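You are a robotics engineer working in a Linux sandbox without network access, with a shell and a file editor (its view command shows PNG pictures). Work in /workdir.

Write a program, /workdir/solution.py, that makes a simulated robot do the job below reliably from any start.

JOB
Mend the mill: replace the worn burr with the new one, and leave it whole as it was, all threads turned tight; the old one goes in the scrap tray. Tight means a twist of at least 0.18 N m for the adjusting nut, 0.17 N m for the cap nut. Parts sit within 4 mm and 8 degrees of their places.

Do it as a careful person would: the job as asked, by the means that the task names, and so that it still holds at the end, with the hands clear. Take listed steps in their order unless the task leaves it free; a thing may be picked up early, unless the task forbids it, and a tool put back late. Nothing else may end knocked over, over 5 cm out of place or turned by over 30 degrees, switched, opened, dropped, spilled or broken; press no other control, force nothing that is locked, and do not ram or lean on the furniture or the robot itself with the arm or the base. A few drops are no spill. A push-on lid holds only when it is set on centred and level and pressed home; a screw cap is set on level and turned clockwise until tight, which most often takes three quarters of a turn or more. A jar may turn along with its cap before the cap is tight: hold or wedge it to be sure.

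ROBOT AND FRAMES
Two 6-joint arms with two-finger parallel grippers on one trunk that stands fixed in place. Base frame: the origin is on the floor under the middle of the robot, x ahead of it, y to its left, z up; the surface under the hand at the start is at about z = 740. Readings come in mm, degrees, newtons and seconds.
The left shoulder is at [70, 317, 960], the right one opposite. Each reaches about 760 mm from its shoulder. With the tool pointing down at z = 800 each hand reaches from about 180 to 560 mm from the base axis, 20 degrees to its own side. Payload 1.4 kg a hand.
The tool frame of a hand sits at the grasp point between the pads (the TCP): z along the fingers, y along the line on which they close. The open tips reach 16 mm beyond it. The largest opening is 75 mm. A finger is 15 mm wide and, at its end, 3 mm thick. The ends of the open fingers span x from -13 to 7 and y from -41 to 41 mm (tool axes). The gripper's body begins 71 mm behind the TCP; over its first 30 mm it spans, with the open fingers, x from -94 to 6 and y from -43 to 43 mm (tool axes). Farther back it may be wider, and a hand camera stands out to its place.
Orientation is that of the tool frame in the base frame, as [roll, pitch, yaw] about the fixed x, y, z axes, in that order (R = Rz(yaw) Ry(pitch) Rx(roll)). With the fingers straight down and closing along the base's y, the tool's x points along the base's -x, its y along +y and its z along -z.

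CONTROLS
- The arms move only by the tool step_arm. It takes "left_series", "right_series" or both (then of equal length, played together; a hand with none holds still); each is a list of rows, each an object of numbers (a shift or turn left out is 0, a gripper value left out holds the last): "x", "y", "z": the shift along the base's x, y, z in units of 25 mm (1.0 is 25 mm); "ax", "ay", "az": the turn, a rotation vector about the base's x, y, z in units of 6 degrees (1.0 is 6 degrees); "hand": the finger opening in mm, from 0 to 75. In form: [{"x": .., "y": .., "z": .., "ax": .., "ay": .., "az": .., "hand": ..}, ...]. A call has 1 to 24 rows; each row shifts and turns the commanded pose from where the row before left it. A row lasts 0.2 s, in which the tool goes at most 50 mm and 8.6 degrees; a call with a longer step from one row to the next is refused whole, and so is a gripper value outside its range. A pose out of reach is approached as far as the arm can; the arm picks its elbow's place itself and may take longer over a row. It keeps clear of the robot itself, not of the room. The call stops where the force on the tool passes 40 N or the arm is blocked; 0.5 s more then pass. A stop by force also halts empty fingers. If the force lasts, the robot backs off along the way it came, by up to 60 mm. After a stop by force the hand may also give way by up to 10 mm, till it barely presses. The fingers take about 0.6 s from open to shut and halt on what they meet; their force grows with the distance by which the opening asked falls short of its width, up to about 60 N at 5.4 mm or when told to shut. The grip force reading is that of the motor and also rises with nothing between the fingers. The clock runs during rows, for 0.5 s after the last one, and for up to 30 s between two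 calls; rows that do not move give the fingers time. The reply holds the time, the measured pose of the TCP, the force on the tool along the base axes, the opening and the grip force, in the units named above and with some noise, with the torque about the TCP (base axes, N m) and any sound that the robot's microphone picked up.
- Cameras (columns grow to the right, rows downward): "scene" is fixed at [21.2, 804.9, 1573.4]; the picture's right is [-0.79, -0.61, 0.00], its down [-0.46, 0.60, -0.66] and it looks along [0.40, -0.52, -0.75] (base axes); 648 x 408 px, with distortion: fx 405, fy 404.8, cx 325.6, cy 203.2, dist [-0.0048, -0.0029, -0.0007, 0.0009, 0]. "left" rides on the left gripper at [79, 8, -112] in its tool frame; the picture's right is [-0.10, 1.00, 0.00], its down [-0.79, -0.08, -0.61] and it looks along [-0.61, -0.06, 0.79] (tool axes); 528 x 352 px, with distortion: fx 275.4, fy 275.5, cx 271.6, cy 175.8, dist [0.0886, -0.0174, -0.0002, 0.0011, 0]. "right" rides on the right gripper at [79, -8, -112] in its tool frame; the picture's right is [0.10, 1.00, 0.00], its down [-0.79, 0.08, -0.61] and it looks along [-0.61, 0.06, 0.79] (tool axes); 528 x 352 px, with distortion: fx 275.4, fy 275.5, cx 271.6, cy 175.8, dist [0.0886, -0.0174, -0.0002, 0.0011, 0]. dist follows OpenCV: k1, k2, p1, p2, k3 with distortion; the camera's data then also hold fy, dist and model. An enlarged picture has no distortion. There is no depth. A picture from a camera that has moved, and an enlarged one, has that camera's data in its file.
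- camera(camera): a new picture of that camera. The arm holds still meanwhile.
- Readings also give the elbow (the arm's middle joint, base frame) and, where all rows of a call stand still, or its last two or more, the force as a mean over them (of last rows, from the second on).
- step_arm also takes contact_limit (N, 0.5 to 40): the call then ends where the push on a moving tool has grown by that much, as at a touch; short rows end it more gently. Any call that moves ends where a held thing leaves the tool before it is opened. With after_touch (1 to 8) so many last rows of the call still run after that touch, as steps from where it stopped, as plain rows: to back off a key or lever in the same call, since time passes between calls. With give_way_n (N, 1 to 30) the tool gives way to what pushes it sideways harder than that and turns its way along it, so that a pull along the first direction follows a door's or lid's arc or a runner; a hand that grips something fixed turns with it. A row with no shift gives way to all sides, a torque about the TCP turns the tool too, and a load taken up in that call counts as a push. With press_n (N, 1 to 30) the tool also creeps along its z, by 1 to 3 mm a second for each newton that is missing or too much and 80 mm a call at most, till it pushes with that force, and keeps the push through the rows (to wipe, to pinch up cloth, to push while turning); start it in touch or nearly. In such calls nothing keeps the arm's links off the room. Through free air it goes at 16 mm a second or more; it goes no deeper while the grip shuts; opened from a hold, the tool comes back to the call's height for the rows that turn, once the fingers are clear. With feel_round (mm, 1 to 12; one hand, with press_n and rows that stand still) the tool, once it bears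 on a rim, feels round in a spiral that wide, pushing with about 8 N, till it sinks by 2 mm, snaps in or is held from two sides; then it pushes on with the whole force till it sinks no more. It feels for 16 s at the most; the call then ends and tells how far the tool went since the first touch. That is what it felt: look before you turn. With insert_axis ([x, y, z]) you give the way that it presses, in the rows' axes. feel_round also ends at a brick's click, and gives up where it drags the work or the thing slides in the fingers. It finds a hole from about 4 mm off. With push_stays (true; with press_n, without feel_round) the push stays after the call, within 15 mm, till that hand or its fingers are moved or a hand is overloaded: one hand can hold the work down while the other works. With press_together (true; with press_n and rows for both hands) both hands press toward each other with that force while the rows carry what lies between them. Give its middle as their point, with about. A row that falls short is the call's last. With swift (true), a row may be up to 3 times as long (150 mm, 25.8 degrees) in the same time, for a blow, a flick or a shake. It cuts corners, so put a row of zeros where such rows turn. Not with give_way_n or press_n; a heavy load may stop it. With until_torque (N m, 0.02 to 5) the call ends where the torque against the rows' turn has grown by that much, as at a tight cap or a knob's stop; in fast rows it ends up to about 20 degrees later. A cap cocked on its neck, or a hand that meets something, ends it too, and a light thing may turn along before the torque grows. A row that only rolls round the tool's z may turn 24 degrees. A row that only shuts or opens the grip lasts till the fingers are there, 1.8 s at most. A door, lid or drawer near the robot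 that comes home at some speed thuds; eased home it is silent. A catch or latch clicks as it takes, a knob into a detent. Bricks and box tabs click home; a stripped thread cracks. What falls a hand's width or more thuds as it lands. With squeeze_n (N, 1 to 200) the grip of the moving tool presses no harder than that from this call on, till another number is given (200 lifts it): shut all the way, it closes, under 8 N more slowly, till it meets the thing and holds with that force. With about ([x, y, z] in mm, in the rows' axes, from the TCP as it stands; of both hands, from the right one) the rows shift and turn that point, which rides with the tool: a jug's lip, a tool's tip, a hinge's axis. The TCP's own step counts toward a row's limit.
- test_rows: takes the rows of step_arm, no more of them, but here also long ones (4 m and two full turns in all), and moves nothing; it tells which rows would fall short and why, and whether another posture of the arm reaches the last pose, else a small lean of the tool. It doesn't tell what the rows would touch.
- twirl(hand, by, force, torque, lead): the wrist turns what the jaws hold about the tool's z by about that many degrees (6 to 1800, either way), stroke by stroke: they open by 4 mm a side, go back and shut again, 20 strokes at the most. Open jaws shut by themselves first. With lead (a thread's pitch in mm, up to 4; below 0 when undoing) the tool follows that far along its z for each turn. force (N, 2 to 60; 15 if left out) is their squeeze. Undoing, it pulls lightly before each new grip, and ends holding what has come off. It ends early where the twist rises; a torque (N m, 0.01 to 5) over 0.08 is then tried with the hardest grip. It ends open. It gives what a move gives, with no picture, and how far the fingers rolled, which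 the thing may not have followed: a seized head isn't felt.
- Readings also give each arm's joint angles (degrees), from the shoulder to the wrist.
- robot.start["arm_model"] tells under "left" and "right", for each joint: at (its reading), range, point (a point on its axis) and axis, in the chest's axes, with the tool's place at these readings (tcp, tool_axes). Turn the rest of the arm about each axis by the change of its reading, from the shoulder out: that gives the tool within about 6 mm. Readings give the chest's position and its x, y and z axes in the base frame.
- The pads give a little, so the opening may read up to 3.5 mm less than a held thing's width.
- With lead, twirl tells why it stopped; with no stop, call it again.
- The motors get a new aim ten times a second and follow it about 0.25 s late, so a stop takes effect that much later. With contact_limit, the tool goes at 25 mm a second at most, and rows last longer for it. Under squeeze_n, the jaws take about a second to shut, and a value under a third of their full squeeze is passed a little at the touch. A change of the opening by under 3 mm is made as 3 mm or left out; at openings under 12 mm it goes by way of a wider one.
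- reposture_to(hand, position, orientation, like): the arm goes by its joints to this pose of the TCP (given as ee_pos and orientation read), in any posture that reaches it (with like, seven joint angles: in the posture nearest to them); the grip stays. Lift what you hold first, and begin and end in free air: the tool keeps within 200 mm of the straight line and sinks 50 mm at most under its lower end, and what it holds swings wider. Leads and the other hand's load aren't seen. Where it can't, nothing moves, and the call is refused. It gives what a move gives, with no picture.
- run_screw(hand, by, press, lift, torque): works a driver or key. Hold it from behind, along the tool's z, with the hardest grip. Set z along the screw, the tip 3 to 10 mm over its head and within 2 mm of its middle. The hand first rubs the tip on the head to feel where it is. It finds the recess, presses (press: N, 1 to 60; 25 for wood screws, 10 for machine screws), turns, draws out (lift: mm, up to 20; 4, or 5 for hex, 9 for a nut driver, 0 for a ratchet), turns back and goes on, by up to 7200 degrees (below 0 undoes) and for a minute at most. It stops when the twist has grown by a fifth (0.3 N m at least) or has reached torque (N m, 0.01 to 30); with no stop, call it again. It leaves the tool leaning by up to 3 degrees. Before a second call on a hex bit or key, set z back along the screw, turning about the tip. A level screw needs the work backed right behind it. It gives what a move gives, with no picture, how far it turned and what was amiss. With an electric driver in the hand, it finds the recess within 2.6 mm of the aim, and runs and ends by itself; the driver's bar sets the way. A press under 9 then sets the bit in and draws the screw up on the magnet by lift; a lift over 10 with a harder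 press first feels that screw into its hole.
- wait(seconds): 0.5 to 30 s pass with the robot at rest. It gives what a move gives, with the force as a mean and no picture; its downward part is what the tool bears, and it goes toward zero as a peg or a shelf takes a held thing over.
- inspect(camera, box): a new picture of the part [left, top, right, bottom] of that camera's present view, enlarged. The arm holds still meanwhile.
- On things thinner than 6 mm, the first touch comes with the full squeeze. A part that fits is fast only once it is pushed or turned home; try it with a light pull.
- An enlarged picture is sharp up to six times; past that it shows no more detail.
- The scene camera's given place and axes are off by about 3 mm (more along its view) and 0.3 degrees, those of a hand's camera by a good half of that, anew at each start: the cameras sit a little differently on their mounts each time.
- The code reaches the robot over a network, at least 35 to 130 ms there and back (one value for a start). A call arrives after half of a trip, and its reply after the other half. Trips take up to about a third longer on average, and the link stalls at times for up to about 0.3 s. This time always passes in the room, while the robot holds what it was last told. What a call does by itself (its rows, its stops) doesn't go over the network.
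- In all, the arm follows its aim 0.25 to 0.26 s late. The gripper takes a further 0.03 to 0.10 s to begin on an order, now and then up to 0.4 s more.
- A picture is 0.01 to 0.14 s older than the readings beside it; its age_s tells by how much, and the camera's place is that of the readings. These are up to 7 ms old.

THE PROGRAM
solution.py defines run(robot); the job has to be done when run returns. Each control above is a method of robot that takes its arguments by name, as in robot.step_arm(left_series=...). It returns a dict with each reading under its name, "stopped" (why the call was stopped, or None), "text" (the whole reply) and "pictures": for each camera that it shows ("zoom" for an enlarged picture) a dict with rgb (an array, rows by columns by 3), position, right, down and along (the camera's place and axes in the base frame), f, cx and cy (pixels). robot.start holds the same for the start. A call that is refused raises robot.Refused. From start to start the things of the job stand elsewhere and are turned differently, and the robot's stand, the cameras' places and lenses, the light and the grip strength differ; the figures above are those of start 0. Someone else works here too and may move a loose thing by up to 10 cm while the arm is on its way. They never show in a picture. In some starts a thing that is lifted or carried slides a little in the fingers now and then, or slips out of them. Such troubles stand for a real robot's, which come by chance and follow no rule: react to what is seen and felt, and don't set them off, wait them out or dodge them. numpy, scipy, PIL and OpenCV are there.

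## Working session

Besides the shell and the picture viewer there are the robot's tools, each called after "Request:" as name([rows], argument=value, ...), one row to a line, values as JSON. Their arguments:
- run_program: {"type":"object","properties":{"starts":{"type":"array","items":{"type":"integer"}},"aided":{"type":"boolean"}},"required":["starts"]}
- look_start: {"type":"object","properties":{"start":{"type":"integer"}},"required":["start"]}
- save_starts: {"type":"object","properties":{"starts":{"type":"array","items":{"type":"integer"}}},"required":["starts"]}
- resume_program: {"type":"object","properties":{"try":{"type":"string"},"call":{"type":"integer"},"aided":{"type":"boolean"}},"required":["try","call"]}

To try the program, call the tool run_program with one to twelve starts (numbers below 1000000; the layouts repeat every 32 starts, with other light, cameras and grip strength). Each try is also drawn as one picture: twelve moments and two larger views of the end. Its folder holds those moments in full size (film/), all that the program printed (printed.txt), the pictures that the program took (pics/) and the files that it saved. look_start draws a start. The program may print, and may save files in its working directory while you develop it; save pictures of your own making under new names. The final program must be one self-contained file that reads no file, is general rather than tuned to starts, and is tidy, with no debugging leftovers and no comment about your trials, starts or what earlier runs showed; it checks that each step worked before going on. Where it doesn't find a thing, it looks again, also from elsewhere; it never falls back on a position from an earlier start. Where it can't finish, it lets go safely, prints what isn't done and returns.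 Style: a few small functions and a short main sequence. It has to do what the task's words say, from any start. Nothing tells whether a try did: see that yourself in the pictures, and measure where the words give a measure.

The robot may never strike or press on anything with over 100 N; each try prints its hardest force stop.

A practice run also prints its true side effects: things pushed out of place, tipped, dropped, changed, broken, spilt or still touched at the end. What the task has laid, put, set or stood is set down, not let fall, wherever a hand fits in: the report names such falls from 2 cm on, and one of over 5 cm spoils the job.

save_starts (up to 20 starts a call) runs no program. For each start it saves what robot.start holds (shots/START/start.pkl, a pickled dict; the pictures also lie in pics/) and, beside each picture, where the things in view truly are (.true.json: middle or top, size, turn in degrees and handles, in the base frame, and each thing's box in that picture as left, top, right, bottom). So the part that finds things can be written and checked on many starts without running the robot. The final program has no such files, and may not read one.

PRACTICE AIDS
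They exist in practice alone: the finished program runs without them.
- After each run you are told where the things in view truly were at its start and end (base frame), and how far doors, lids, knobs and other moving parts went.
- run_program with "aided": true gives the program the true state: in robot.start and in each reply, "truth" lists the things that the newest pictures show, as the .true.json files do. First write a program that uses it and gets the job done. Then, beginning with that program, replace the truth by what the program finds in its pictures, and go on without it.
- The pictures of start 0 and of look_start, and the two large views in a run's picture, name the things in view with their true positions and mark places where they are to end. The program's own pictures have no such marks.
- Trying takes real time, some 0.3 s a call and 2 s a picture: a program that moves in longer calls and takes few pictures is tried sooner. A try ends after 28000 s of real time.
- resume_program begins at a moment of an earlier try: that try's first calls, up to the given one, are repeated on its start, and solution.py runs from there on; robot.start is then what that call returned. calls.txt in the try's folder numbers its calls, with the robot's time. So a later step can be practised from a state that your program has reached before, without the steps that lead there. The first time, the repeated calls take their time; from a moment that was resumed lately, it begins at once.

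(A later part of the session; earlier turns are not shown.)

```bash
cd /workdir; wc -l dev/core.py; sed -n 1,420p dev/core.py
```

```text
1276 dev/core.py
"""Replaces the worn burr of a coffee mill."""
from collections import namedtuple
from itertools import product

import cv2
import numpy as np
from numpy.linalg import inv, norm
from scipy.spatial import cKDTree
from scipy.spatial.transform import Rotation

UP = np.array([0, 0, 1.0])
TABLE = 740.0
GRID = np.stack(np.meshgrid(np.arange(120, 800, 4), np.arange(-700, 760, 4), TABLE), -1)[:, :, 0]  # places on the table
PINCH = np.array([-0.5, 0, 12])  # where the fingertips take a part, in the tool frame
PLAY = 0.2  # degrees by which a joint's error changes from one pose to another
EYE = np.array([79, 7.6, -112.7])  # the left hand's camera, in the tool frame


class Trouble(Exception):
    """The job cannot go on."""


class Setback(Trouble):
    """A step did not work out, and is worth another go."""


# ---------------------------------------------------------------- geometry

def turn(vector):
    return cv2.Rodrigues(np.radians(np.array(vector, float)))[0]


def turn_of(R):
    return np.degrees(Rotation.from_matrix(R).as_rotvec())


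def frame(place=(0, 0, 0), R=np.eye(3)):
    T = np.eye(4)
    T[:3, :3], T[:3, 3] = R, place
    return T


def apply(T, points):
    return np.asarray(points, float) @ T[:3, :3].T + T[:3, 3]


def unit(v):
    return v / np.maximum(norm(v, axis=-1, keepdims=True), 1e-9)


def difference(A, B):
    """The shift and the turn that take pose B to pose A."""
    return np.r_[A[:3, 3] - B[:3, 3], turn_of(A[:3, :3] @ B[:3, :3].T)]


def raised(T, height):
    return frame(height * UP) @ T


def wrap(angle):
    return (angle + 180) % 360 - 180


def yaw_of(T):
    return np.degrees(np.arctan2(T[1, 0], T[0, 0]))


def upright(place, yaw):
    return frame(place, turn(yaw * UP))


def turned(T, by, about):
    """The pose turned round the vertical through a point."""
    return upright(about, by) @ frame(-about) @ T


def between(A, B, count):
    """Poses of the hand that take its fingertips straight from A to B."""
    start = A @ frame(PINCH)
    return [frame(start[:3, 3] + w[:3], turn(w[3:]) @ start[:3, :3]) @ frame(-PINCH)
            for w in np.linspace(0, difference(B @ frame(PINCH), start), count + 1)[1:]]


def pinch(point, heading, lean):
    """The hand's pose with its fingertips at a point, leaning ahead from straight down."""
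    R = turn(heading * UP) @ turn([0, 180 - lean, 0])
    return frame(point - R @ PINCH, R)


def lean_of(hand):
    return np.degrees(np.arcsin(-hand[2, 0]))


# ---------------------------------------------------------------- shapes

def line(a, b, gap):
    count = max(2, int(norm(b - a) / gap))
    return a + np.linspace(0.08, 0.92, count)[:, None] * (b - a), np.tile(unit(b - a), (count, 1))


class Lathe:
    """A turned body. Its section runs counter-clockwise through corners (radius, z, rounding);
    a corner given without a rounding shows no edge."""

    def __init__(self, *corners, at=(0, 0, 0)):
        self.at, self.corners = np.array(at, float), np.array([c[:2] for c in corners], float)
        self.foot = self.corners[:, 1].min()
        normals = unit(np.roll(self.corners, -1, 0) - self.corners)[:, ::-1] * [1, -1]
        self.rings, section = [], []
        for corner, before, after in zip(corners, np.roll(normals, 1, 0), normals):
            rounding = sum(corner[2:])
            centre = corner[:2] - rounding * (before + after) / (1 + before @ after)
            section += [centre + rounding * unit(n) for n in np.linspace(before, after, 5)]
            if corner[2:]:
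                self.rings.append((centre, rounding, unit(before + after), unit(before + after) @ after))
        section = np.int32((np.array(section) - [0, self.foot]) * 10 + [0.5, 5.5])
        solid = cv2.fillPoly(np.zeros(section.max(0)[::-1] + 5, np.uint8), [section], 1)
        self.solid = cv2.erode(solid, np.ones((5, 5))) > 0

    def holds(self, points):
        x, y, z = np.moveaxis(points - self.at, -1, 0)
        rows, columns = self.solid.shape
        return self.solid[np.int32(np.clip((z - self.foot) * 10 + 5.5, 0, rows - 1)),
                          np.int32(np.minimum(np.hypot(x, y) * 10 + 0.5, columns - 1))]

    def edges(self, eye, gap):
        eye = eye - self.at
        for (r, z), rounding, middle, spread in self.rings:
            a = np.linspace(0, 2 * np.pi, max(12, int(2 * np.pi * r / gap)), endpoint=False)
            out = np.c_[np.cos(a), np.sin(a), 0 * a]
            n = unit(np.c_[eye[2] - z + 0 * a, r - out @ eye])
            n *= np.sign(n @ middle)[:, None]
            rim = n @ middle > spread
            n[~rim] = middle
            points = self.at + out * (r + rounding * n[:, :1]) + UP * (z + rounding * n[:, 1:])
            shows = rim | (rounding < 0.7)
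            yield points[shows], np.cross(UP, out)[shows]
        for (r0, z0), (r1, z1) in zip(self.corners, self.corners[1:]):
            if z1 - z0 >= 3:
                c = (r0 + (r1 - r0) / (z1 - z0) * (eye[2] - z0)) / np.hypot(*eye[:2])
                for side in (1, -1) if abs(c) < 0.9 else ():
                    a = np.arctan2(eye[1], eye[0]) + side * np.arccos(c)
                    out = np.array([np.cos(a), np.sin(a), 0])
                    yield line(self.at + r0 * out + z0 * UP, self.at + r1 * out + z1 * UP, gap)


class Block:
    """A box with rounded edges."""

    def __init__(self, low, high, rounding):
        self.at, self.rounding = np.add(high, low) / 2, rounding
        self.half = np.subtract(high, low) / 2 - rounding

    def holds(self, points):
        return norm(np.maximum(np.abs(points - self.at) - self.half + 0.15, 0), axis=-1) <= self.rounding

    def edges(self, eye, gap):
        for k in np.flatnonzero(self.half > 8):
            along, u, v = np.roll(np.eye(3), -k, 0)
            for a, b in ((u, v), (u, -v), (-u, v), (-u, -v)):
                corner = self.at + (a + b) * self.half
                n = unit(np.cross(along, eye - corner))
                if (n @ a) * (n @ b) >= 0:
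                    corner = corner + self.rounding * n * np.sign(n @ (a + b))
                    yield line(corner - along * self.half, corner + along * self.half, gap)


class Rim(Block):
    """The upper edge of a box that is open at the top."""

    def holds(self, points):
        return super().holds(points) & (np.abs(points - self.at) > self.half - 4)[..., :2].any(-1)


class Gripper:
    """The fingers at some opening, as their own camera sees them; swollen by a margin in what they hide."""
    OUTLINE = np.array([(5.4, 16.1, -30), (5.4, 8, -11.4), (5.4, 3.1, 15.8), (5.4, 0.3, 15.8), (-8.1, 0.3, 15.8),
                        (-36.2, 0.3, -25)])

    def __init__(self, opening, margin=0.8):
        self.half, self.margin = opening / 2, margin

    def holds(self, points):
        x, y, z, m = points[..., 0], np.abs(points[..., 1]) - self.half, points[..., 2], self.margin
        thickness = np.interp(z, (-50, -11.4, 15.8), (26, 8, 3.1))
        finger = (z < 15.8 + m) & (x < 5.4 + m) & (x > 0.69 * z - 19 - m) & (y > -m) & (y < thickness + m)
        return finger | ((z < -55) & (x < 10))

    def edges(self, eye, gap):
        for side in (1, -1):
            path = (self.OUTLINE + [0, self.half, 0]) * [1, side, 1]
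            yield from (line(a, b, gap) for a, b in zip(path, path[1:]))


class Placed:
    """Shapes at a pose. Unless shown, they only hide what lies behind them."""

    def __init__(self, shapes, pose, shown=False):
        self.shapes, self.pose, self.shown = shapes, pose, shown

    def holds(self, points):
        local = apply(inv(self.pose), points)
        return np.any([shape.holds(local) for shape in self.shapes], 0)

    def edges(self, eye, gap):
        for shape in self.shapes if self.shown else ():
            for points, along in shape.edges(apply(inv(self.pose), eye), gap):
                yield apply(self.pose, points), along @ self.pose[:3, :3].T


class Thing:
    """Something to find or to handle. Its pose is that of the middle of its foot.

    radius, middle: its size and half its height;  colour, period: its patch, and the turn that leaves it alike;
    seat, mouth: the heights in the mill of its place, and of the start of its thread;
    hold, width, squeeze: how high, how wide and how hard it is pinched."""

    def __init__(self, name, shapes, radius, middle, colour='other', period=0, seat=0, mouth=0, pitch=0,
                 hold=0, width=0, squeeze=30):
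        self.name, self.shapes, self.radius, self.middle = name, shapes, radius, middle * UP
        self.colour, self.period, self.seat, self.mouth, self.pitch = colour, period, seat, mouth or seat, pitch
        self.hold, self.width, self.squeeze = hold * UP, width, squeeze
        lattice = np.mgrid[-100:101:4, -100:101:4, 1:166:4].reshape(3, -1).T
        self.solid = lattice[np.any([shape.holds(lattice) for shape in shapes], 0)]
        self.forms = [self]

    def may_lie(self, point, width, height, roll, yaw=0):
        """Adds a form in which it may come to rest after a fall: turned by yaw, then rolled over,
        with the point at which it is that wide so high above the table."""
        pose = frame(height * UP, turn([0, roll, 0])) @ upright((0, 0, 0), yaw) @ frame(np.negative(point))
        self.forms.append(Thing(f'fallen {self.name}', [Placed(self.shapes, pose, True)], self.radius, min(height, 12),
                                period=360 * (roll < 180), hold=max(height, 11), width=width, squeeze=self.squeeze))


MILL = Thing('mill', [
    Block((-68.1, -68.1, 1.3), (68.1, 68.1, 12.3), 0.6), Block((-53.5, -53.5, 5), (53.5, 53.5, 69), 1),
    Block((-59.9, -59.9, 67), (59.9, 59.9, 75.3), 2.5),
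    Lathe((16, 76), (30, 76), (30, 92), (46, 107), (49.05, 107.2, 1), (49.05, 110, 1), (45, 110), (26, 93), (16, 93)),
    Lathe((0, 110), (5, 110), (5, 123, 0), (4, 124), (4, 151, 0), (3, 152), (3, 164, 0), (2, 165, 0), (0, 165))],
    75, 60, 'brown', 90)
TRAY = Thing('scrap tray', [Rim((-65, -50, 19), (65, 50, 22), 1.4)], 48, 15, 'red', 180)
BURR = [Lathe((5.5, 0), (15, 0, 0.3), (15, 2.5), (9.3, 15.3), (9, 15.8), (9, 25.8, 1), (5.5, 25.8, 0))]
NEW, WORN = (Thing(name, BURR, 15, 11, seat=78, hold=22, width=18, squeeze=25) for name in ('new burr', 'worn burr'))
SPACER = Thing('spacer', [Lathe((5.5, 0), (9, 0, 0.9), (9, 9, 0.9), (5.5, 9, 1))], 10, 5, seat=104, hold=6.3, width=18, squeeze=25)
NUT = Thing('adjusting nut', [Lathe((5.5, 0), (16.1, 0.4, 0), (16.1, 8.5), (16, 8.8), (16, 10, 0.8), (5.5, 10, 0))],
            16, 5, seat=113, mouth=122, pitch=1.5, hold=6.3, width=32)
COVER = Thing('cover', [Lathe((4.6, 0), (48, 0), (49, 1.3, 0), (22.05, 19.1, 0), (11.05, 19.1, 0), (11.05, 30.8, 0.9),
                              (4.6, 30.8, 0))], 45, 10, seat=110, hold=26, width=22)
CRANK = Thing('crank', [
    Lathe((4.5, 0), (10, 0, 0.8), (10, 12, 0.8), (4.5, 12, 0)), Block((8, -5.9, 6.7), (86, 5.9, 11), 0.8),
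    Lathe((0, 6), (8.8, 6), (8.8, 11), (7.5, 12), (12.85, 24.3, 10), (12.85, 34.4, 10), (8.5, 40.8, 2), (0, 40.8), at=(86, 0, 0))],
    12, 6, period=360, seat=141, hold=7, width=20, squeeze=50)
CAP = Thing('cap nut', [Lathe((0, 12), (3.2, 12), (3.2, 1), (4.3, 0, 0), (12, 0.2, 0), (12, 13, 0), (9.05, 16.8, 0),
                              (4, 19.2, 0), (0, 19.5))], 13, 10, seat=153, mouth=159, pitch=1, hold=9.3, width=24)
TIP = 165  # the height of the shaft's end
KNOB = np.array([86, 0, 30])  # on the crank
SAG = frame(1.5 * UP, turn([0, 10, 0]))  # how the crank hangs on the shaft without the cap nut
for burr in (NEW, WORN):
    burr.may_lie(2 * UP, 30, 14.6, 104)
    burr.may_lie(2 * UP, 30, 23.8, 180)
SPACER.may_lie(4.5 * UP, 18, 9, 90)
NUT.may_lie(5 * UP, 32, 16.1, 90)
CAP.may_lie(7 * UP, 24, 12, 90)
CAP.may_lie(6 * UP, 24, 13.5, 180)
CRANK.may_lie(KNOB, 26, 12.9, 90, 90)
CRANK.may_lie(KNOB, 26, 12.9, 90, -90)


# ---------------------------------------------------------------- seeing

Fit = namedtuple('Fit', 'pose quality count change spread')


class View:
    """A picture and the pose of the camera that took it. Its screens are placed shapes that hide things."""

    def __init__(self, picture, correction=np.eye(4)):
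        axes = Rotation.from_matrix(np.array([picture['right'], picture['down'], picture['along']]).T).as_matrix()
        self.picture, self.screens = picture, []
        self.pose = correction @ frame(picture['position'], axes)
        self.rgb = cv2.GaussianBlur(picture['rgb'].astype(np.float32), (0, 0), 0.8)
        self.tone = self.rgb @ np.float32([[0.33, 2, -0.5], [0.33, -2, -0.5], [0.33, 0, 1]])
        self.size = np.array(self.rgb.shape[1::-1])

    def pixels(self, points):
        p, c = self.picture, apply(inv(self.pose), points)
        x, y = np.moveaxis(c[..., :2] / np.maximum(c[..., 2:], 1), -1, 0)
        k1, k2, p1, p2, _ = p.get('dist', np.zeros(5))
        r = np.minimum(x * x + y * y, 2)
        g = 1 + r * (k1 + r * k2)
        x, y = x * g + 2 * p1 * x * y + p2 * (r + 2 * x * x), y * g + p1 * (r + 2 * y * y) + 2 * p2 * x * y
        return np.stack([p['f'] * x + p['cx'], p.get('fy', p['f']) * y + p['cy']], -1)

    def shows(self, points, screens=()):
        pixels = self.pixels(points)
        seen = ((pixels > 3) & (pixels < self.size - 4)).all(-1)
        sight = (self.pose[:3, 3] - points[seen])[:, None]
        length = norm(sight, axis=-1, keepdims=True)
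        steps = np.concatenate([np.geomspace(0.6, 150, 44)[:, None] / length, 1 - np.arange(90, 160, 4)[:, None] / length], 1)
        rays = points[seen][:, None] + sight * np.clip(steps, 0.6 / length, 1)
        seen[seen] = ~Placed([*self.screens, *screens], np.eye(4)).holds(rays).any(-1)
        return seen

    def masks(self):
        """Where the picture shows the green table top, something else, the mill's brown and the tray's red."""
        red, green, blue = np.moveaxis(self.rgb / (self.rgb.sum(-1, keepdims=True) + 15), -1, 0)
        greenness = (2 * green - red - blue) * (green > red)
        bare = greenness > 0.72 * np.median(np.r_[0.1, greenness[greenness > 0.07]])
        tray = red - green > 0.25
        return {'bare': bare, 'other': ~bare & ~tray, 'brown': (red - green > 0.06) & (green > 0.22), 'red': tray}

    def is_dark(self, point):
        """Whether what shows at a point is darker than the table."""
        near = sample(self.tone, self.pixels(point + np.mgrid[-4:5:2, -4:5:2, :1].reshape(3, -1).T)[None])
        return np.median(near[..., 0]) < 0.8 * np.median(np.r_[0, self.tone[self.masks()['bare'], 0]])

    def blobs(self, colour, height, radius, known):
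        """The places on the table that show a patch of that colour and size, beside the known points; the clearest first."""
        centres, covered = GRID + height * UP, np.zeros(self.size[::-1], np.uint8)
        covered[tuple(np.int32(np.clip(self.pixels(known), 0, self.size - 1)).T[::-1])] = 1
        pixels, depth = self.pixels(centres), apply(inv(self.pose), centres)[..., 2:]
        mask = np.float32(self.masks()[colour] & (cv2.dilate(covered, np.ones((7, 7))) == 0))
        size = radius * self.picture['f'] / np.maximum(depth, 1)
        score = sum(weight * sample(mask, pixels + size * scale * np.array([np.cos(a), np.sin(a)])) / 12
                    for scale, weight in ((0.3, 0.4), (0.7, 0.6), (1.7, -1)) for a in np.radians(range(0, 360, 30)))
        score = cv2.blur(score * ((pixels > 0) & (pixels < self.size)).all(-1), (3, 3))
        places = []
        while score.max() > 0.35 and len(places) < 8:
            places.append(GRID.reshape(-1, 3)[score.argmax()])
            score[norm(GRID - places[-1], axis=-1) < 3 * radius] = 0
        return places

    def outline(self, shapes, T):
        """The edge points of the shapes that show at pose T, and the edges' normals in the picture."""
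        eye = apply(inv(T), self.pose[:3, 3])
        edges = [edge for shape in shapes for edge in shape.edges(eye, 3.5 * norm(eye) / self.picture['f'])]
        points, along = map(np.vstack, zip(*edges))
        seen = self.shows(apply(T, points), [Placed(shapes, T)])
        points, along = points[seen], along[seen]
        apart = np.unique(self.pixels(apply(T, points)) // 2.4, axis=0, return_index=True)[1]
        points, along = points[apart], along[apart]
        return points, unit(self.pixels(apply(T, points + 0.1 * along)) - self.pixels(apply(T, points)))[:, ::-1] * [1, -1]

    def nearest_edges(self, pixels, normals, span):
        """How far along each normal the picture has an edge, and how clear that edge is (0 to 1)."""
        d = np.arange(-span - 1, span + 1.1, 0.5)
        n = normals[:, None]
        at = pixels[:, None] + n * d[:, None]
        step = sum(sample(self.tone, at + 0.8 * n + beside) - sample(self.tone, at - 0.8 * n + beside)
                   for beside in np.multiply.outer((-1.5, 0, 1.5), n[..., ::-1] * [1, -1]))
        g = norm(step, axis=-1) / 3 / (sample(self.tone, at)[..., 0].mean(1, keepdims=True) + 25)
        peaks = (g[:, 1:-1] >= g[:, :-2]) & (g[:, 1:-1] > g[:, 2:])
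        best = np.argmax(peaks * g[:, 1:-1] * np.exp(-(d[1:-1] / span) ** 2), 1) + 1
        a, b, c = (g[np.arange(len(g)), best + k] for k in (-1, 0, 1))
        return d[best] + np.clip((a - c) / np.minimum(a - 2 * b + c, -1e-6), -2, 2) / 4, peaks.any(1) * b * b / (b * b + 0.01)

    def best_shift(self, pixels, normals, reach):
        """The shift, up to reach pixels, that lays the most outline points on edges that run their way."""
        stride = max(1, reach / 18)
        tone = cv2.GaussianBlur(self.tone, (0, 0), stride / 2)
        light = 80 * (cv2.blur(tone[..., 0], (7, 7))[..., None] + 25) / stride
        steps = np.arange(-reach, reach + 0.1, stride)
        shifts = np.stack(np.meshgrid(steps, steps), -1).reshape(-1, 2)
        gx, gy = (sample(cv2.Sobel(tone, -1, k, 1 - k, ksize=5) / light, pixels + shifts[:, None]) for k in (1, 0))
        nx, ny = normals[:, :1], normals[:, 1:]
        match = np.maximum(norm(gx * nx + gy * ny, axis=-1) - norm(gx * ny - gy * nx, axis=-1), 0)
        return shifts[np.argmax((match / (match + 0.08)).mean(1))]

    def fit(self, shapes, guess, spread, pivot=(0, 0, 0), reach=0, change=np.zeros(6)):
        """Moves the shapes from a guessed pose, up to reach mm off, onto the picture's edges.
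        Spread is the guess's covariance: shifts and turns about the pivot, in the shapes' own axes."""
        def pose(change):
            return guess @ frame(pivot + change[:3], turn(change[3:])) @ frame(np.negative(pivot))

        trust, reach = inv(spread), reach * self.picture['f'] / norm(apply(guess, pivot) - self.pose[:3, 3])
        for spans in ([0] * int(reach > 0), [20, 14] * int(len(shapes) > 3), [10, 8, 6], [4, 3, 2], [2, 1.5, 1.5]):
            points, normals = self.outline(shapes, pose(change))
            if len(points) < 15:
                return Fit(guess, 0, 0, np.zeros(6), spread)
            pixels = self.pixels(apply(pose(change), points))
            J = np.array([((self.pixels(apply(pose(change + e / 100), points)) - pixels) * normals).sum(1) * 100
                          for e in np.eye(6)]).T
            for span in spans:
                pixels = self.pixels(apply(pose(change), points))
                if span:
                    (offsets, clear), scale = self.nearest_edges(pixels, normals, span), max(0.5, span / 3)
                else:
                    offsets, clear, scale = normals @ self.best_shift(pixels, normals, reach), np.ones(len(J)), 2
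                step = np.zeros(6)
                for width in scale * np.array([3, 1.5, 1, 1, 1]):
                    weights = clear / (1 + ((offsets - J @ step) / width) ** 2) * min(1, 40 / len(J)) * 4
                    after = inv(J.T @ (weights[:, None] * J) + trust)
                    step = after @ (J.T @ (weights * offsets) - trust @ change)
                change = change + step
        on_edge = (clear > 0.25) & (np.abs(offsets - J @ step) < 1.2)
        self.last = dict(u=pixels, ok=on_edge)
        return Fit(pose(change), on_edge.mean(), on_edge.sum(), change, after)

    def recognise(self, shapes, guesses, spread, pivot, reach):
        """The best fit from several guesses."""
        best = max((self.fit(shapes, guess, spread, pivot, reach) for guess in guesses), key=merit)
        return max(best, self.fit(shapes, best.pose, spread, pivot), key=merit)

    def refine(self, shapes, guess, spread, pivot, reach):
        """The fit from one guess; if that is poor, the best from several starts around it."""
        best = self.fit(shapes, guess, spread, pivot, reach)
        for start in np.random.default_rng(0).multivariate_normal(np.zeros(6), spread, 5):
            if best.quality < 0.74 and best.count:
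                best = max(best, self.fit(shapes, guess, spread, pivot, reach, start), key=merit)
        return best


def merit(fit):
    return fit.quality * min(fit.count / 40, 1)


def sample(image, pixels):
    x, y = np.moveaxis(np.float32(pixels), -1, 0)
    return cv2.remap(image, x, y, cv2.INTER_LINEAR, borderMode=cv2.BORDER_REPLICATE)
```

```bash
cd /workdir; sed -n 420,830p dev/core.py
```

```text
def share(mask, pixels):
    return sample(np.float32(mask), pixels[None]).mean()


def give(shift, tilt, yaw=None):
    """A covariance of poses from their likely errors in mm and degrees."""
    return np.diag(np.square([*np.broadcast_to(shift, 3), tilt, tilt, tilt if yaw is None else yaw]))


# ---------------------------------------------------------------- the arm

def series(rows, opening=None):
    grip = {} if opening is None else {'hand': float(opening)}
    return [dict(zip(('x', 'y', 'z', 'ax', 'ay', 'az'), (row / np.repeat([25, 6], 3)).tolist()), **grip) for row in rows]


class Arm:
    """One arm. It learns from its camera how far its readings are off, and moves by true poses."""
    JOINTS = [0, 1, 3, 4, 5, 6]

    def __init__(self, robot, side):
        self.robot, self.side, self.sign = robot, side, 1 if side == 'left' else -1
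        self.bias = np.zeros(3)
        self.note(robot.start)
        self.wide = View(robot.start['pictures'][side], inv(self.read))
        eye = EYE * [1, self.sign, 1]
        self.bias, self.wide.pose[:3, 3] = self.read[:3, :3] @ (self.wide.pose[:3, 3] - eye), eye
        self.note(robot.start)
        model, chest = robot.start['arm_model'][side], np.array(robot.start['chest position'])
        self.zero, self.range, points, axes = (np.array(model[key])[self.JOINTS] for key in ('at', 'range', 'point', 'axis'))
        self.points, self.axes = points + chest, unit(axes)
        self.tool = frame(model['tcp'] + chest, Rotation.from_matrix(np.transpose(model['tool_axes'])).as_matrix())
        # The errors: joint offsets, joint play, and shifts of the base and of the tool.
        self.errors, self.spread = np.zeros(18), np.diag(np.square([3.0] * 6 + [PLAY] * 6 + [25, 25, 4, 4, 4, 4]))
        self.mount, self.calibrated = np.eye(4), False

    def __getitem__(self, name):
        return np.array(self.reading[f'{self.side}_{name}'])

    def note(self, reading):
        self.reading = reading
        self.read = frame(self['ee_pos'] + self.bias, Rotation.from_euler('xyz', self['orientation'], degrees=True).as_matrix())

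    def chain(self, joints, errors):
        """The hand's pose at these joint readings, and how it shifts and turns with each joint."""
        T, points, axes = frame(errors[12:15]), [], []
        for point, axis, angle in zip(self.points, self.axes, joints - self.zero + errors[:6] + errors[6:12]):
            points.append(apply(T, point))
            axes.append(T[:3, :3] @ axis)
            R = turn(axis * angle)
            T = T @ frame(point - R @ point, R)
        T = T @ self.tool @ frame(errors[15:])
        return T, np.c_[np.radians(np.cross(axes, T[:3, 3] - points)), axes].T

    def solve(self, pose, joints, errors):
        """The joint readings for a pose, found from those given; None where it is out of reach."""
        for _ in range(25):
            T, J = self.chain(joints, errors)
            miss = difference(pose, T)
            if norm(miss) < 0.02:
                return joints
            step = np.linalg.solve(J.T @ J + 0.002 * np.eye(6), J.T @ miss)
            joints = joints + step * min(1, 25 / np.abs(step).max())
        return None

    def joints(self):
        rough = self['joint angles'][self.JOINTS]
        T, J = self.chain(rough, np.zeros(18))
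        return rough + np.linalg.solve(J.T @ J + 0.002 * np.eye(6), J.T @ difference(self.read, T))

    def pose(self):
        return self.chain(self.joints(), self.errors)[0]

    def call(self, control, **arguments):
        try:
            self.note(getattr(self.robot, control)(**arguments))
        except self.robot.Refused as refusal:
            raise Setback(str(refusal)) from refusal
        return self.reading

    def play(self, rows, opening=None, **options):
        """Runs rows of shifts (mm) and turns (degrees); tells why they stopped, if they did."""
        for k in range(0, len(rows), 24):
            if self.call('step_arm', **{f'{self.side}_series': series(rows[k:k + 24], opening)}, **options)['stopped']:
                return self.reading['stopped']

    def rows(self, poses):
        """One row for each true pose."""
        joints, aims = self.joints(), [self.read]
        for pose in poses:
            joints = self.solve(pose, joints, self.errors)
            if joints is None:
                raise Setback(f'the {self.side} arm cannot reach {pose[:3, 3].round()}')
            aims.append(self.chain(joints, np.zeros(18))[0])
        return [difference(b, a) for a, b in zip(aims, aims[1:])]

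    def go(self, pose, speed=40, within=None, **options):
        """Goes straight to a true pose, at so many mm a row; with within, corrects till it is that near."""
        for attempt in range(7 if within else 1):
            now = self.pose()
            shift, angle = norm(difference(pose @ frame(PINCH), now @ frame(PINCH)).reshape(2, 3), axis=1)
            if attempt and max(shift, angle) < within:
                break
            rows = self.rows(between(now, pose, int(max(shift / speed, angle / 7)) + 1))
            stopped = self.play(np.multiply(rows, 0.8 if attempt else 1), **options)
            if stopped:
                raise Setback(stopped)

    def circle(self, by, about, rise=0, **options):
        """Turns the hand round the vertical through a point; tells how far it got, and whether it was stopped."""
        start, count = self.pose(), int(abs(by) / 7) + 1
        stopped = self.play(self.rows(raised(turned(start, by * k / count, about), rise * k / count)
                                      for k in range(1, count + 1)), **options)
        return difference(self.pose(), start)[5], stopped

    def bearing(self, point):
        x, y, _ = point - self.points[0] - self.errors[12:15]
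        return np.degrees(np.arctan2(y, x))

    def distance(self, points):
        return norm((points - self.points[0] - self.errors[12:15])[..., :2], axis=-1)

    def reaches(self, pose):
        joints = self.solve(pose, np.r_[-self.bearing(pose[:3, 3]), self.zero[1:]], self.errors)
        return joints is not None and (np.abs(joints[:, None] - self.range.mean(1)[:, None]) < np.diff(self.range) / 2 - 3).all() \
            and joints[2] + min(self.errors[2], 0) > 40

    def spares_robot(self, poses):
        """Whether the hand can go through these poses without meeting the robot itself."""
        reply = self.robot.test_rows(**{f'{self.side}_series': series(self.rows(poses))})
        return not reply.get(f'{self.side} hand would fall short')

    def above(self, pose):
        """The pose at travelling height, tipped ahead and drawn in as far as the reach demands."""
        tipped = pose @ frame(PINCH, turn([0, min(lean_of(pose) - 5, 0), 0])) @ frame(-PINCH)
        high = raised(tipped, max(TABLE + 225 - apply(pose, PINCH)[2], 0))
        inward = turn(self.bearing(pose[:3, 3]) * UP) @ [-1, 0, 0]
        return next(filter(self.reaches, (frame(back * inward) @ high for back in range(0, 250, 15))), high)

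    def travel(self, pose, opening=None):
        self.go(self.above(self.pose()))
        self.go(self.above(pose), opening=opening)
        self.go(pose, 25)

    def lookout(self, radius, bearing):
        """A high pose from which the hand's camera sees much of the table."""
        place = self.points[0] * [1, 1, 0] + turn(self.sign * bearing * UP) @ [radius, 0, TABLE + 260]
        return pinch(place, self.sign * bearing, radius / 11 - 16)

    def grip(self, opening, squeeze=30):
        self.play([np.zeros(6)], opening, squeeze_n=squeeze)

    def look(self, point=None, radius=0):
        """A picture from the hand's camera; with a point, enlarged to that radius around it."""
        if point is None:
            picture = self.robot.camera(camera=self.side)['pictures'][self.side]
        else:
            point = apply(inv(self.pose() @ self.mount), point)
            half = np.array([1.5, 1]) * np.clip(radius * self.wide.picture['f'] / norm(point - self.wide.pose[:3, 3]), 30, 170)
            middle = np.clip(self.wide.pixels(point), half, self.wide.size - half)
            box = np.int32(np.r_[middle - half, middle + half]).tolist()
            picture = self.robot.inspect(camera=self.side, box=box)['pictures']['zoom']
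        view = View(picture)
        self.read = view.pose @ inv(self.wide.pose)
        view.pose = self.pose() @ self.mount @ self.wide.pose
        view.screens.append(Placed([Gripper(self['gripper_width'])], self.pose()))
        return view

    def find_mount(self, view):
        """Corrects the camera's place on the hand by where the fingers show."""
        fit = view.fit([Gripper(self['gripper_width'], -1)], np.eye(4), give(2.5, 0.1), reach=5)
        if fit.quality > 0.8:
            self.mount = inv(fit.pose)
        return fit.quality > 0.8

    def calibrate(self, view, shapes, T, pivot=(0, 0, 130)):
        """Corrects the arm's errors by where the view shows shapes that are known to be at pose T."""
        spread = self.spread.copy()
        spread[6:12], spread[:, 6:12] = 0, 0
        spread[6:12, 6:12] = np.eye(6) * PLAY ** 2
        hand, J = self.chain(self.joints(), self.errors)
        H = np.hstack([J, J, np.eye(6, 3), np.eye(6, 3) @ hand[:3, :3]])
        H[:3] += np.radians(np.cross(H[3:].T, apply(T, pivot) - hand[:3, 3])).T
        H = -np.kron(np.eye(2), T[:3, :3].T) @ H
        far = norm(apply(T, pivot) - view.pose[:3, 3]) > 230
        expected = H @ spread @ H.T + (give(3, 1) if far else give(0.2, 0.03))
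        fit = view.refine(shapes, T, expected, pivot, min(45, 3 * np.sqrt(expected.diagonal().max())))
        if fit.quality < 0.62 or fit.count < (110 if far else 35):
            return False
        self.maha = np.sqrt(fit.change @ inv(expected) @ fit.change)
        gain = spread @ H.T @ inv(expected)
        play, self.errors[6:12] = self.errors[6:12].copy(), 0
        self.errors += gain @ (fit.change + H[:, 6:12] @ play)
        self.spread = spread - gain @ (expected - fit.spread) @ gain.T
        self.calibrated = True
        return True


# ---------------------------------------------------------------- the job

LOOKOUTS = [(260, -20), (260, -50), (260, 12), (260, 45), (170, 0), (170, -40), (390, -35), (390, -10), (390, -55), (390, 20)]
REST = (260, 45)
LEANS = (15, 20, 10, 25, 5, 30, 0, 35, 40, 44, 48, 51)
MARGINS = (20, 10, 3)
TIPPINGS = ((0, -28, 45), (180, 45, -28))  # the hand's heading on a fallen part, its lean before and after
SPAN = 50  # half of a turning stroke, in degrees
HAND = np.array([(82, 0, -120, 32), (-44, 22, -100, 52), (-44, -22, -100, 52), (-44, 0, -170, 50), (-44, 0, -240, 48),
                 (-78, 28, -87, 23), (-78, -28, -87, 23), (-22, 26, -48, 28), (-22, -26, -48, 28), (-9, 24, -15, 17),
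                 (-9, -24, -15, 17), (-1, 19, 9, 9), (-1, -19, 9, 9)])  # balls that enclose the hand: x, y, z, radius


class Job:
    """What is known of the table, and the steps of the work."""

    def __init__(self, robot):
        self.arms = [Arm(robot, side) for side in ('left', 'right')]
        self.arm = self.arms[0]  # the one in use
        self.loose = {}  # the poses of the things on the table
        self.stack = {part: frame(part.seat * UP) for part in (WORN, SPACER, NUT, COVER, CRANK, CAP)}  # the poses on the mill
        self.held = {}  # the pose in the hand
        self.bare = np.zeros(GRID.shape[:2], bool)
        self.crank_yaw = None  # on the mill, as it was found
        self.drag = 0  # the torque that the joints' friction shows while a nut runs freely
        self.margin = 0  # the room that the plan in hand leaves round the hand

    def pose(self, thing):
        if thing in self.held:
            return self.arm.pose() @ self.held[thing]
        return self.loose[MILL] @ self.stack[thing] if thing in self.stack else self.loose[thing]

    def note(self, thing, pose, where):
        """Keeps a thing's pose among the loose, the stacked or the held."""
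        for poses in (self.loose, self.stack, self.held):
            poses.pop(thing, None)
        base = self.loose[MILL] if where is self.stack else self.arm.pose() if where is self.held else np.eye(4)
        where[thing] = inv(base) @ pose

    def others(self, *things):
        known = [*self.loose, *self.held, *(self.stack if MILL in self.loose else ())]
        return [other for other in known if other not in things]

    def form(self, thing):
        """The thing itself, or the form in which it lies after a fall."""
        return next((form for form in thing.forms if form in self.others()), thing)

    def use(self, arm):
        if arm is not self.arm:
            self.arm.travel(self.arm.lookout(*REST))
            self.arm = arm

    # ------------------------------------------------------------ finding things

    def screens(self, *things):
        return [Placed(other.shapes, self.pose(other)) for other in self.others(*things)]

    def look(self, point, radius, *things):
        """An enlarged view of some things, screened by all the others."""
        view = self.arm.look(point, radius)
        view.screens += self.screens(*things)
        return view

    def mill_shapes(self):
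        return MILL.shapes + [Placed(part.shapes, pose, part is COVER) for part, pose in self.stack.items()]

    def sight_mill(self):
        """Calibrates the arm on the mill, if that shows where it should."""
        point = apply(self.loose[MILL], 110 * UP)
        radius = 45 + 0.15 * norm(point - apply(self.arm.pose(), EYE)) + 35 * (COVER in self.held)
        view = self.look(point, radius, MILL, *self.stack)
        return self.arm.calibrate(view, self.mill_shapes(), self.loose[MILL])

    def visit_mill(self):
        """Calibrates the arm from above the mill; tells whether that worked."""
        hub = apply(self.loose[MILL], CRANK.seat * UP)
        for back, aside in ((70, 0), (90, 20), (90, -20), (120, 0)):
            heading = self.arm.bearing(hub) + aside
            self.arm.travel(self.arm.above(pinch(hub + turn(heading * UP) @ [-back, 0, 0], heading, 15)), 75)
            if self.sight_mill():
                return True
        return False

    def solids(self, *things):
        """Points that fill all that is known, but for these things."""
        return np.vstack([np.empty((0, 3))] + [apply(self.pose(other), other.solid) for other in self.others(*things)])

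    def spot(self, thing, wide):
        """The form and the pose of a thing that shows on the table in a wide view, else None."""
        hidden = [thing, *self.stack] if thing is MILL else thing.forms
        spread = give((20, 20, 4), 0.5, 10) if self.arm.calibrated else give(25, 4, 10)
        known, best, spotted = self.solids(*hidden, *[] if thing.colour == 'other' else self.others()), 0.65, None
        for place in wide.blobs(thing.colour, thing.middle[2], thing.radius, known):
            middle = place + thing.middle
            if best > 0.8 or (thing.colour == 'other' and not wide.shows(middle[None])[0]):
                continue
            if thing in (NEW, WORN) and wide.is_dark(middle) != (thing is WORN):
                continue
            view = self.look(middle, 12 + max(1.8 * thing.radius, thing.solid[:, 0].max()), *hidden)
            for form in thing.forms:
                guesses = [upright(place, yaw) for yaw in range(0, form.period or 1, 12)]
                fit = view.recognise(self.mill_shapes() if thing is MILL else form.shapes, guesses, spread, form.middle,
                                     6 + 0.5 * thing.radius)
                if fit.quality > best + 0.03 * (form is not thing) and fit.count > 35 + 1.5 * thing.radius:
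                    eye = view.pose[:3, 3]
                    sight = apply(fit.pose, form.middle) - eye
                    depth = (TABLE + form.middle[2] - eye[2]) / sight[2] if self.arm.calibrated else 1
                    best, spotted = fit.quality, (form, upright(eye + depth * sight - form.middle, yaw_of(fit.pose)))
        return spotted

    def get_bearings(self):
        """Ties an arm that is not yet calibrated to the mill: from where it is, then from near by."""
        spotted, first, lookout = self.spot(MILL, self.arm.look()), MILL not in self.loose, self.arm.pose()
        if spotted:
            self.loose.setdefault(MILL, raised(spotted[1], TABLE - spotted[1][2, 3]))
            self.arm.errors[12:14] = (self.loose[MILL] - spotted[1])[:2, 3]
            if self.sight_mill():
                self.visit_mill()
                return self.arm.travel(lookout, 0)
            self.arm.errors[12:14] = 0
            if first:
                del self.loose[MILL]

    def scan(self, things):
        """Notes the bare table in view, and those of the things that show; returns the others."""
        if not self.arm.calibrated:
            self.get_bearings()
        if not self.arm.calibrated:
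            return things
        self.sight_mill()
        wide = self.arm.look()
        bare = cv2.copyMakeBorder(np.float32(wide.masks()['bare'])[1:-1, 1:-1], 1, 1, 1, 1, cv2.BORDER_CONSTANT)
        self.bare |= sample(bare, wide.pixels(GRID)) > 0.5
        spotted = {thing: self.spot(thing, wide) for thing in things}
        for thing, (form, pose) in filter(lambda pair: pair[1], spotted.items()):
            before = self.loose.pop(self.form(thing), pose)
            quarters = round((yaw_of(before) - yaw_of(pose)) / 90) * (thing is MILL)
            self.loose[form] = turned(pose, 90 * quarters, pose[:3, 3])
        return [thing for thing in things if not spotted[thing]]

    def search(self, thing):
        """Looks for a thing from above where the hand is, then from one lookout after another; tells whether it showed."""
        last = self.loose.get(self.form(thing), frame((450, 0, TABLE)))[:3, 3]
        lookouts = [(arm, arm.lookout(*lookout)) for arm in self.arms for lookout in LOOKOUTS]
        lookouts.sort(key=lambda pair: norm(apply(pair[1], (-120, 0, 260)) - last) + 150 * (pair[0] is not self.arm))
        for arm, pose in [(self.arm, self.arm.above(self.arm.pose())), *lookouts]:
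            self.use(arm)
            arm.travel(pose, 0)
            if not self.scan([thing]):
                return True
        return False

    def find(self, thing):
        if not self.search(thing):
            raise Trouble(f'the {thing.name} is nowhere to be seen')

    def survey(self):
        """Finds the mill, the new burr, the tray and the free room; the arm nearer to the mill will work on it."""
        missing = [NEW, TRAY]
        for arm in self.arms:
            arm.find_mount(arm.wide)
            arm.travel(arm.lookout(*REST), 0)
        for arm, lookout in product(self.arms, LOOKOUTS[:4]):
            self.use(arm)
            arm.go(arm.lookout(*lookout))
            missing = self.scan(missing)
        for thing in [MILL] * (MILL not in self.loose) + missing:
            self.find(thing)
        self.arms.sort(key=lambda arm: arm.distance(self.loose[MILL][:3, 3]))
        self.use(self.arms[0])
        self.crank_yaw = -self.crank_error(yaw_of(self.loose[MILL]))

    def crank_error(self, yaw):
        """Looks which way the crank points on the mill; returns the turn from there to that yaw."""
        hub, hanging = self.axis(CRANK.seat), np.eye(4) if CAP in self.stack else SAG
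        for _ in range(3):
            if self.visit_mill():
                guesses = [upright(hub, guess) @ hanging for guess in range(0, 360, 10)]
                fit = self.look(hub, 115, CRANK).recognise(CRANK.shapes, guesses, give(1, 3, 8), CRANK.middle, 0)
                if fit.quality > 0.65:
                    self.note(CRANK, fit.pose, self.stack)
                    return wrap(yaw - yaw_of(fit.pose))
        raise Setback('the crank does not show on the mill')

    def crank_home(self):
        return yaw_of(self.loose[MILL]) + self.crank_yaw

    def measure(self, part, doubt):
        """Takes a close look at a part that should be within so many mm of its noted pose."""
        pose, on_mill = self.pose(part), part in self.stack
        if on_mill and not self.sight_mill():
            raise Setback('the mill is not where it was')
        view = self.look(apply(pose, 0.7 * part.hold), part.radius + 12 + 2 * doubt, part)
        tilt = 3 if on_mill and part is CRANK else 0.4
        spread = give((0.5, 0.5, doubt) if on_mill else doubt, tilt, 4 if part.period else 0.01)
        fit = view.recognise(part.shapes, [pose], spread, part.middle, 0 if on_mill else 2 * doubt)
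        sunk = on_mill and not part.seat - 3 < fit.pose[2, 3] - TABLE < part.mouth + 5
        if sunk or fit.quality < (0.4 if on_mill else 0.55):
            raise Setback(f'the {part.name} is not where it should be')
        self.note(part, fit.pose, self.stack if on_mill else self.loose)
        return norm((fit.pose - pose)[:3, 3])

    def check_grip(self, part):
        """Sees how a part sits in the fingers now; tells whether that was clear."""
        self.feel_grip(part)
        pose = self.pose(part)
        view = self.look(apply(pose, 0.7 * part.hold), part.radius + 14, part)
        yaw = 4 if part.period else 0.01
        firm = view.recognise(part.shapes, [pose], give(1.5, 1.5, yaw), part.hold, 2)
        slid = view.recognise(part.shapes, [pose @ upright(part.hold, 0) @ frame(R=turn([0, tilt, 0])) @ frame(-part.hold)
                                            for tilt in (0, -12, 12)], give((4, 1, 4), 8, yaw), part.hold, 7)
```

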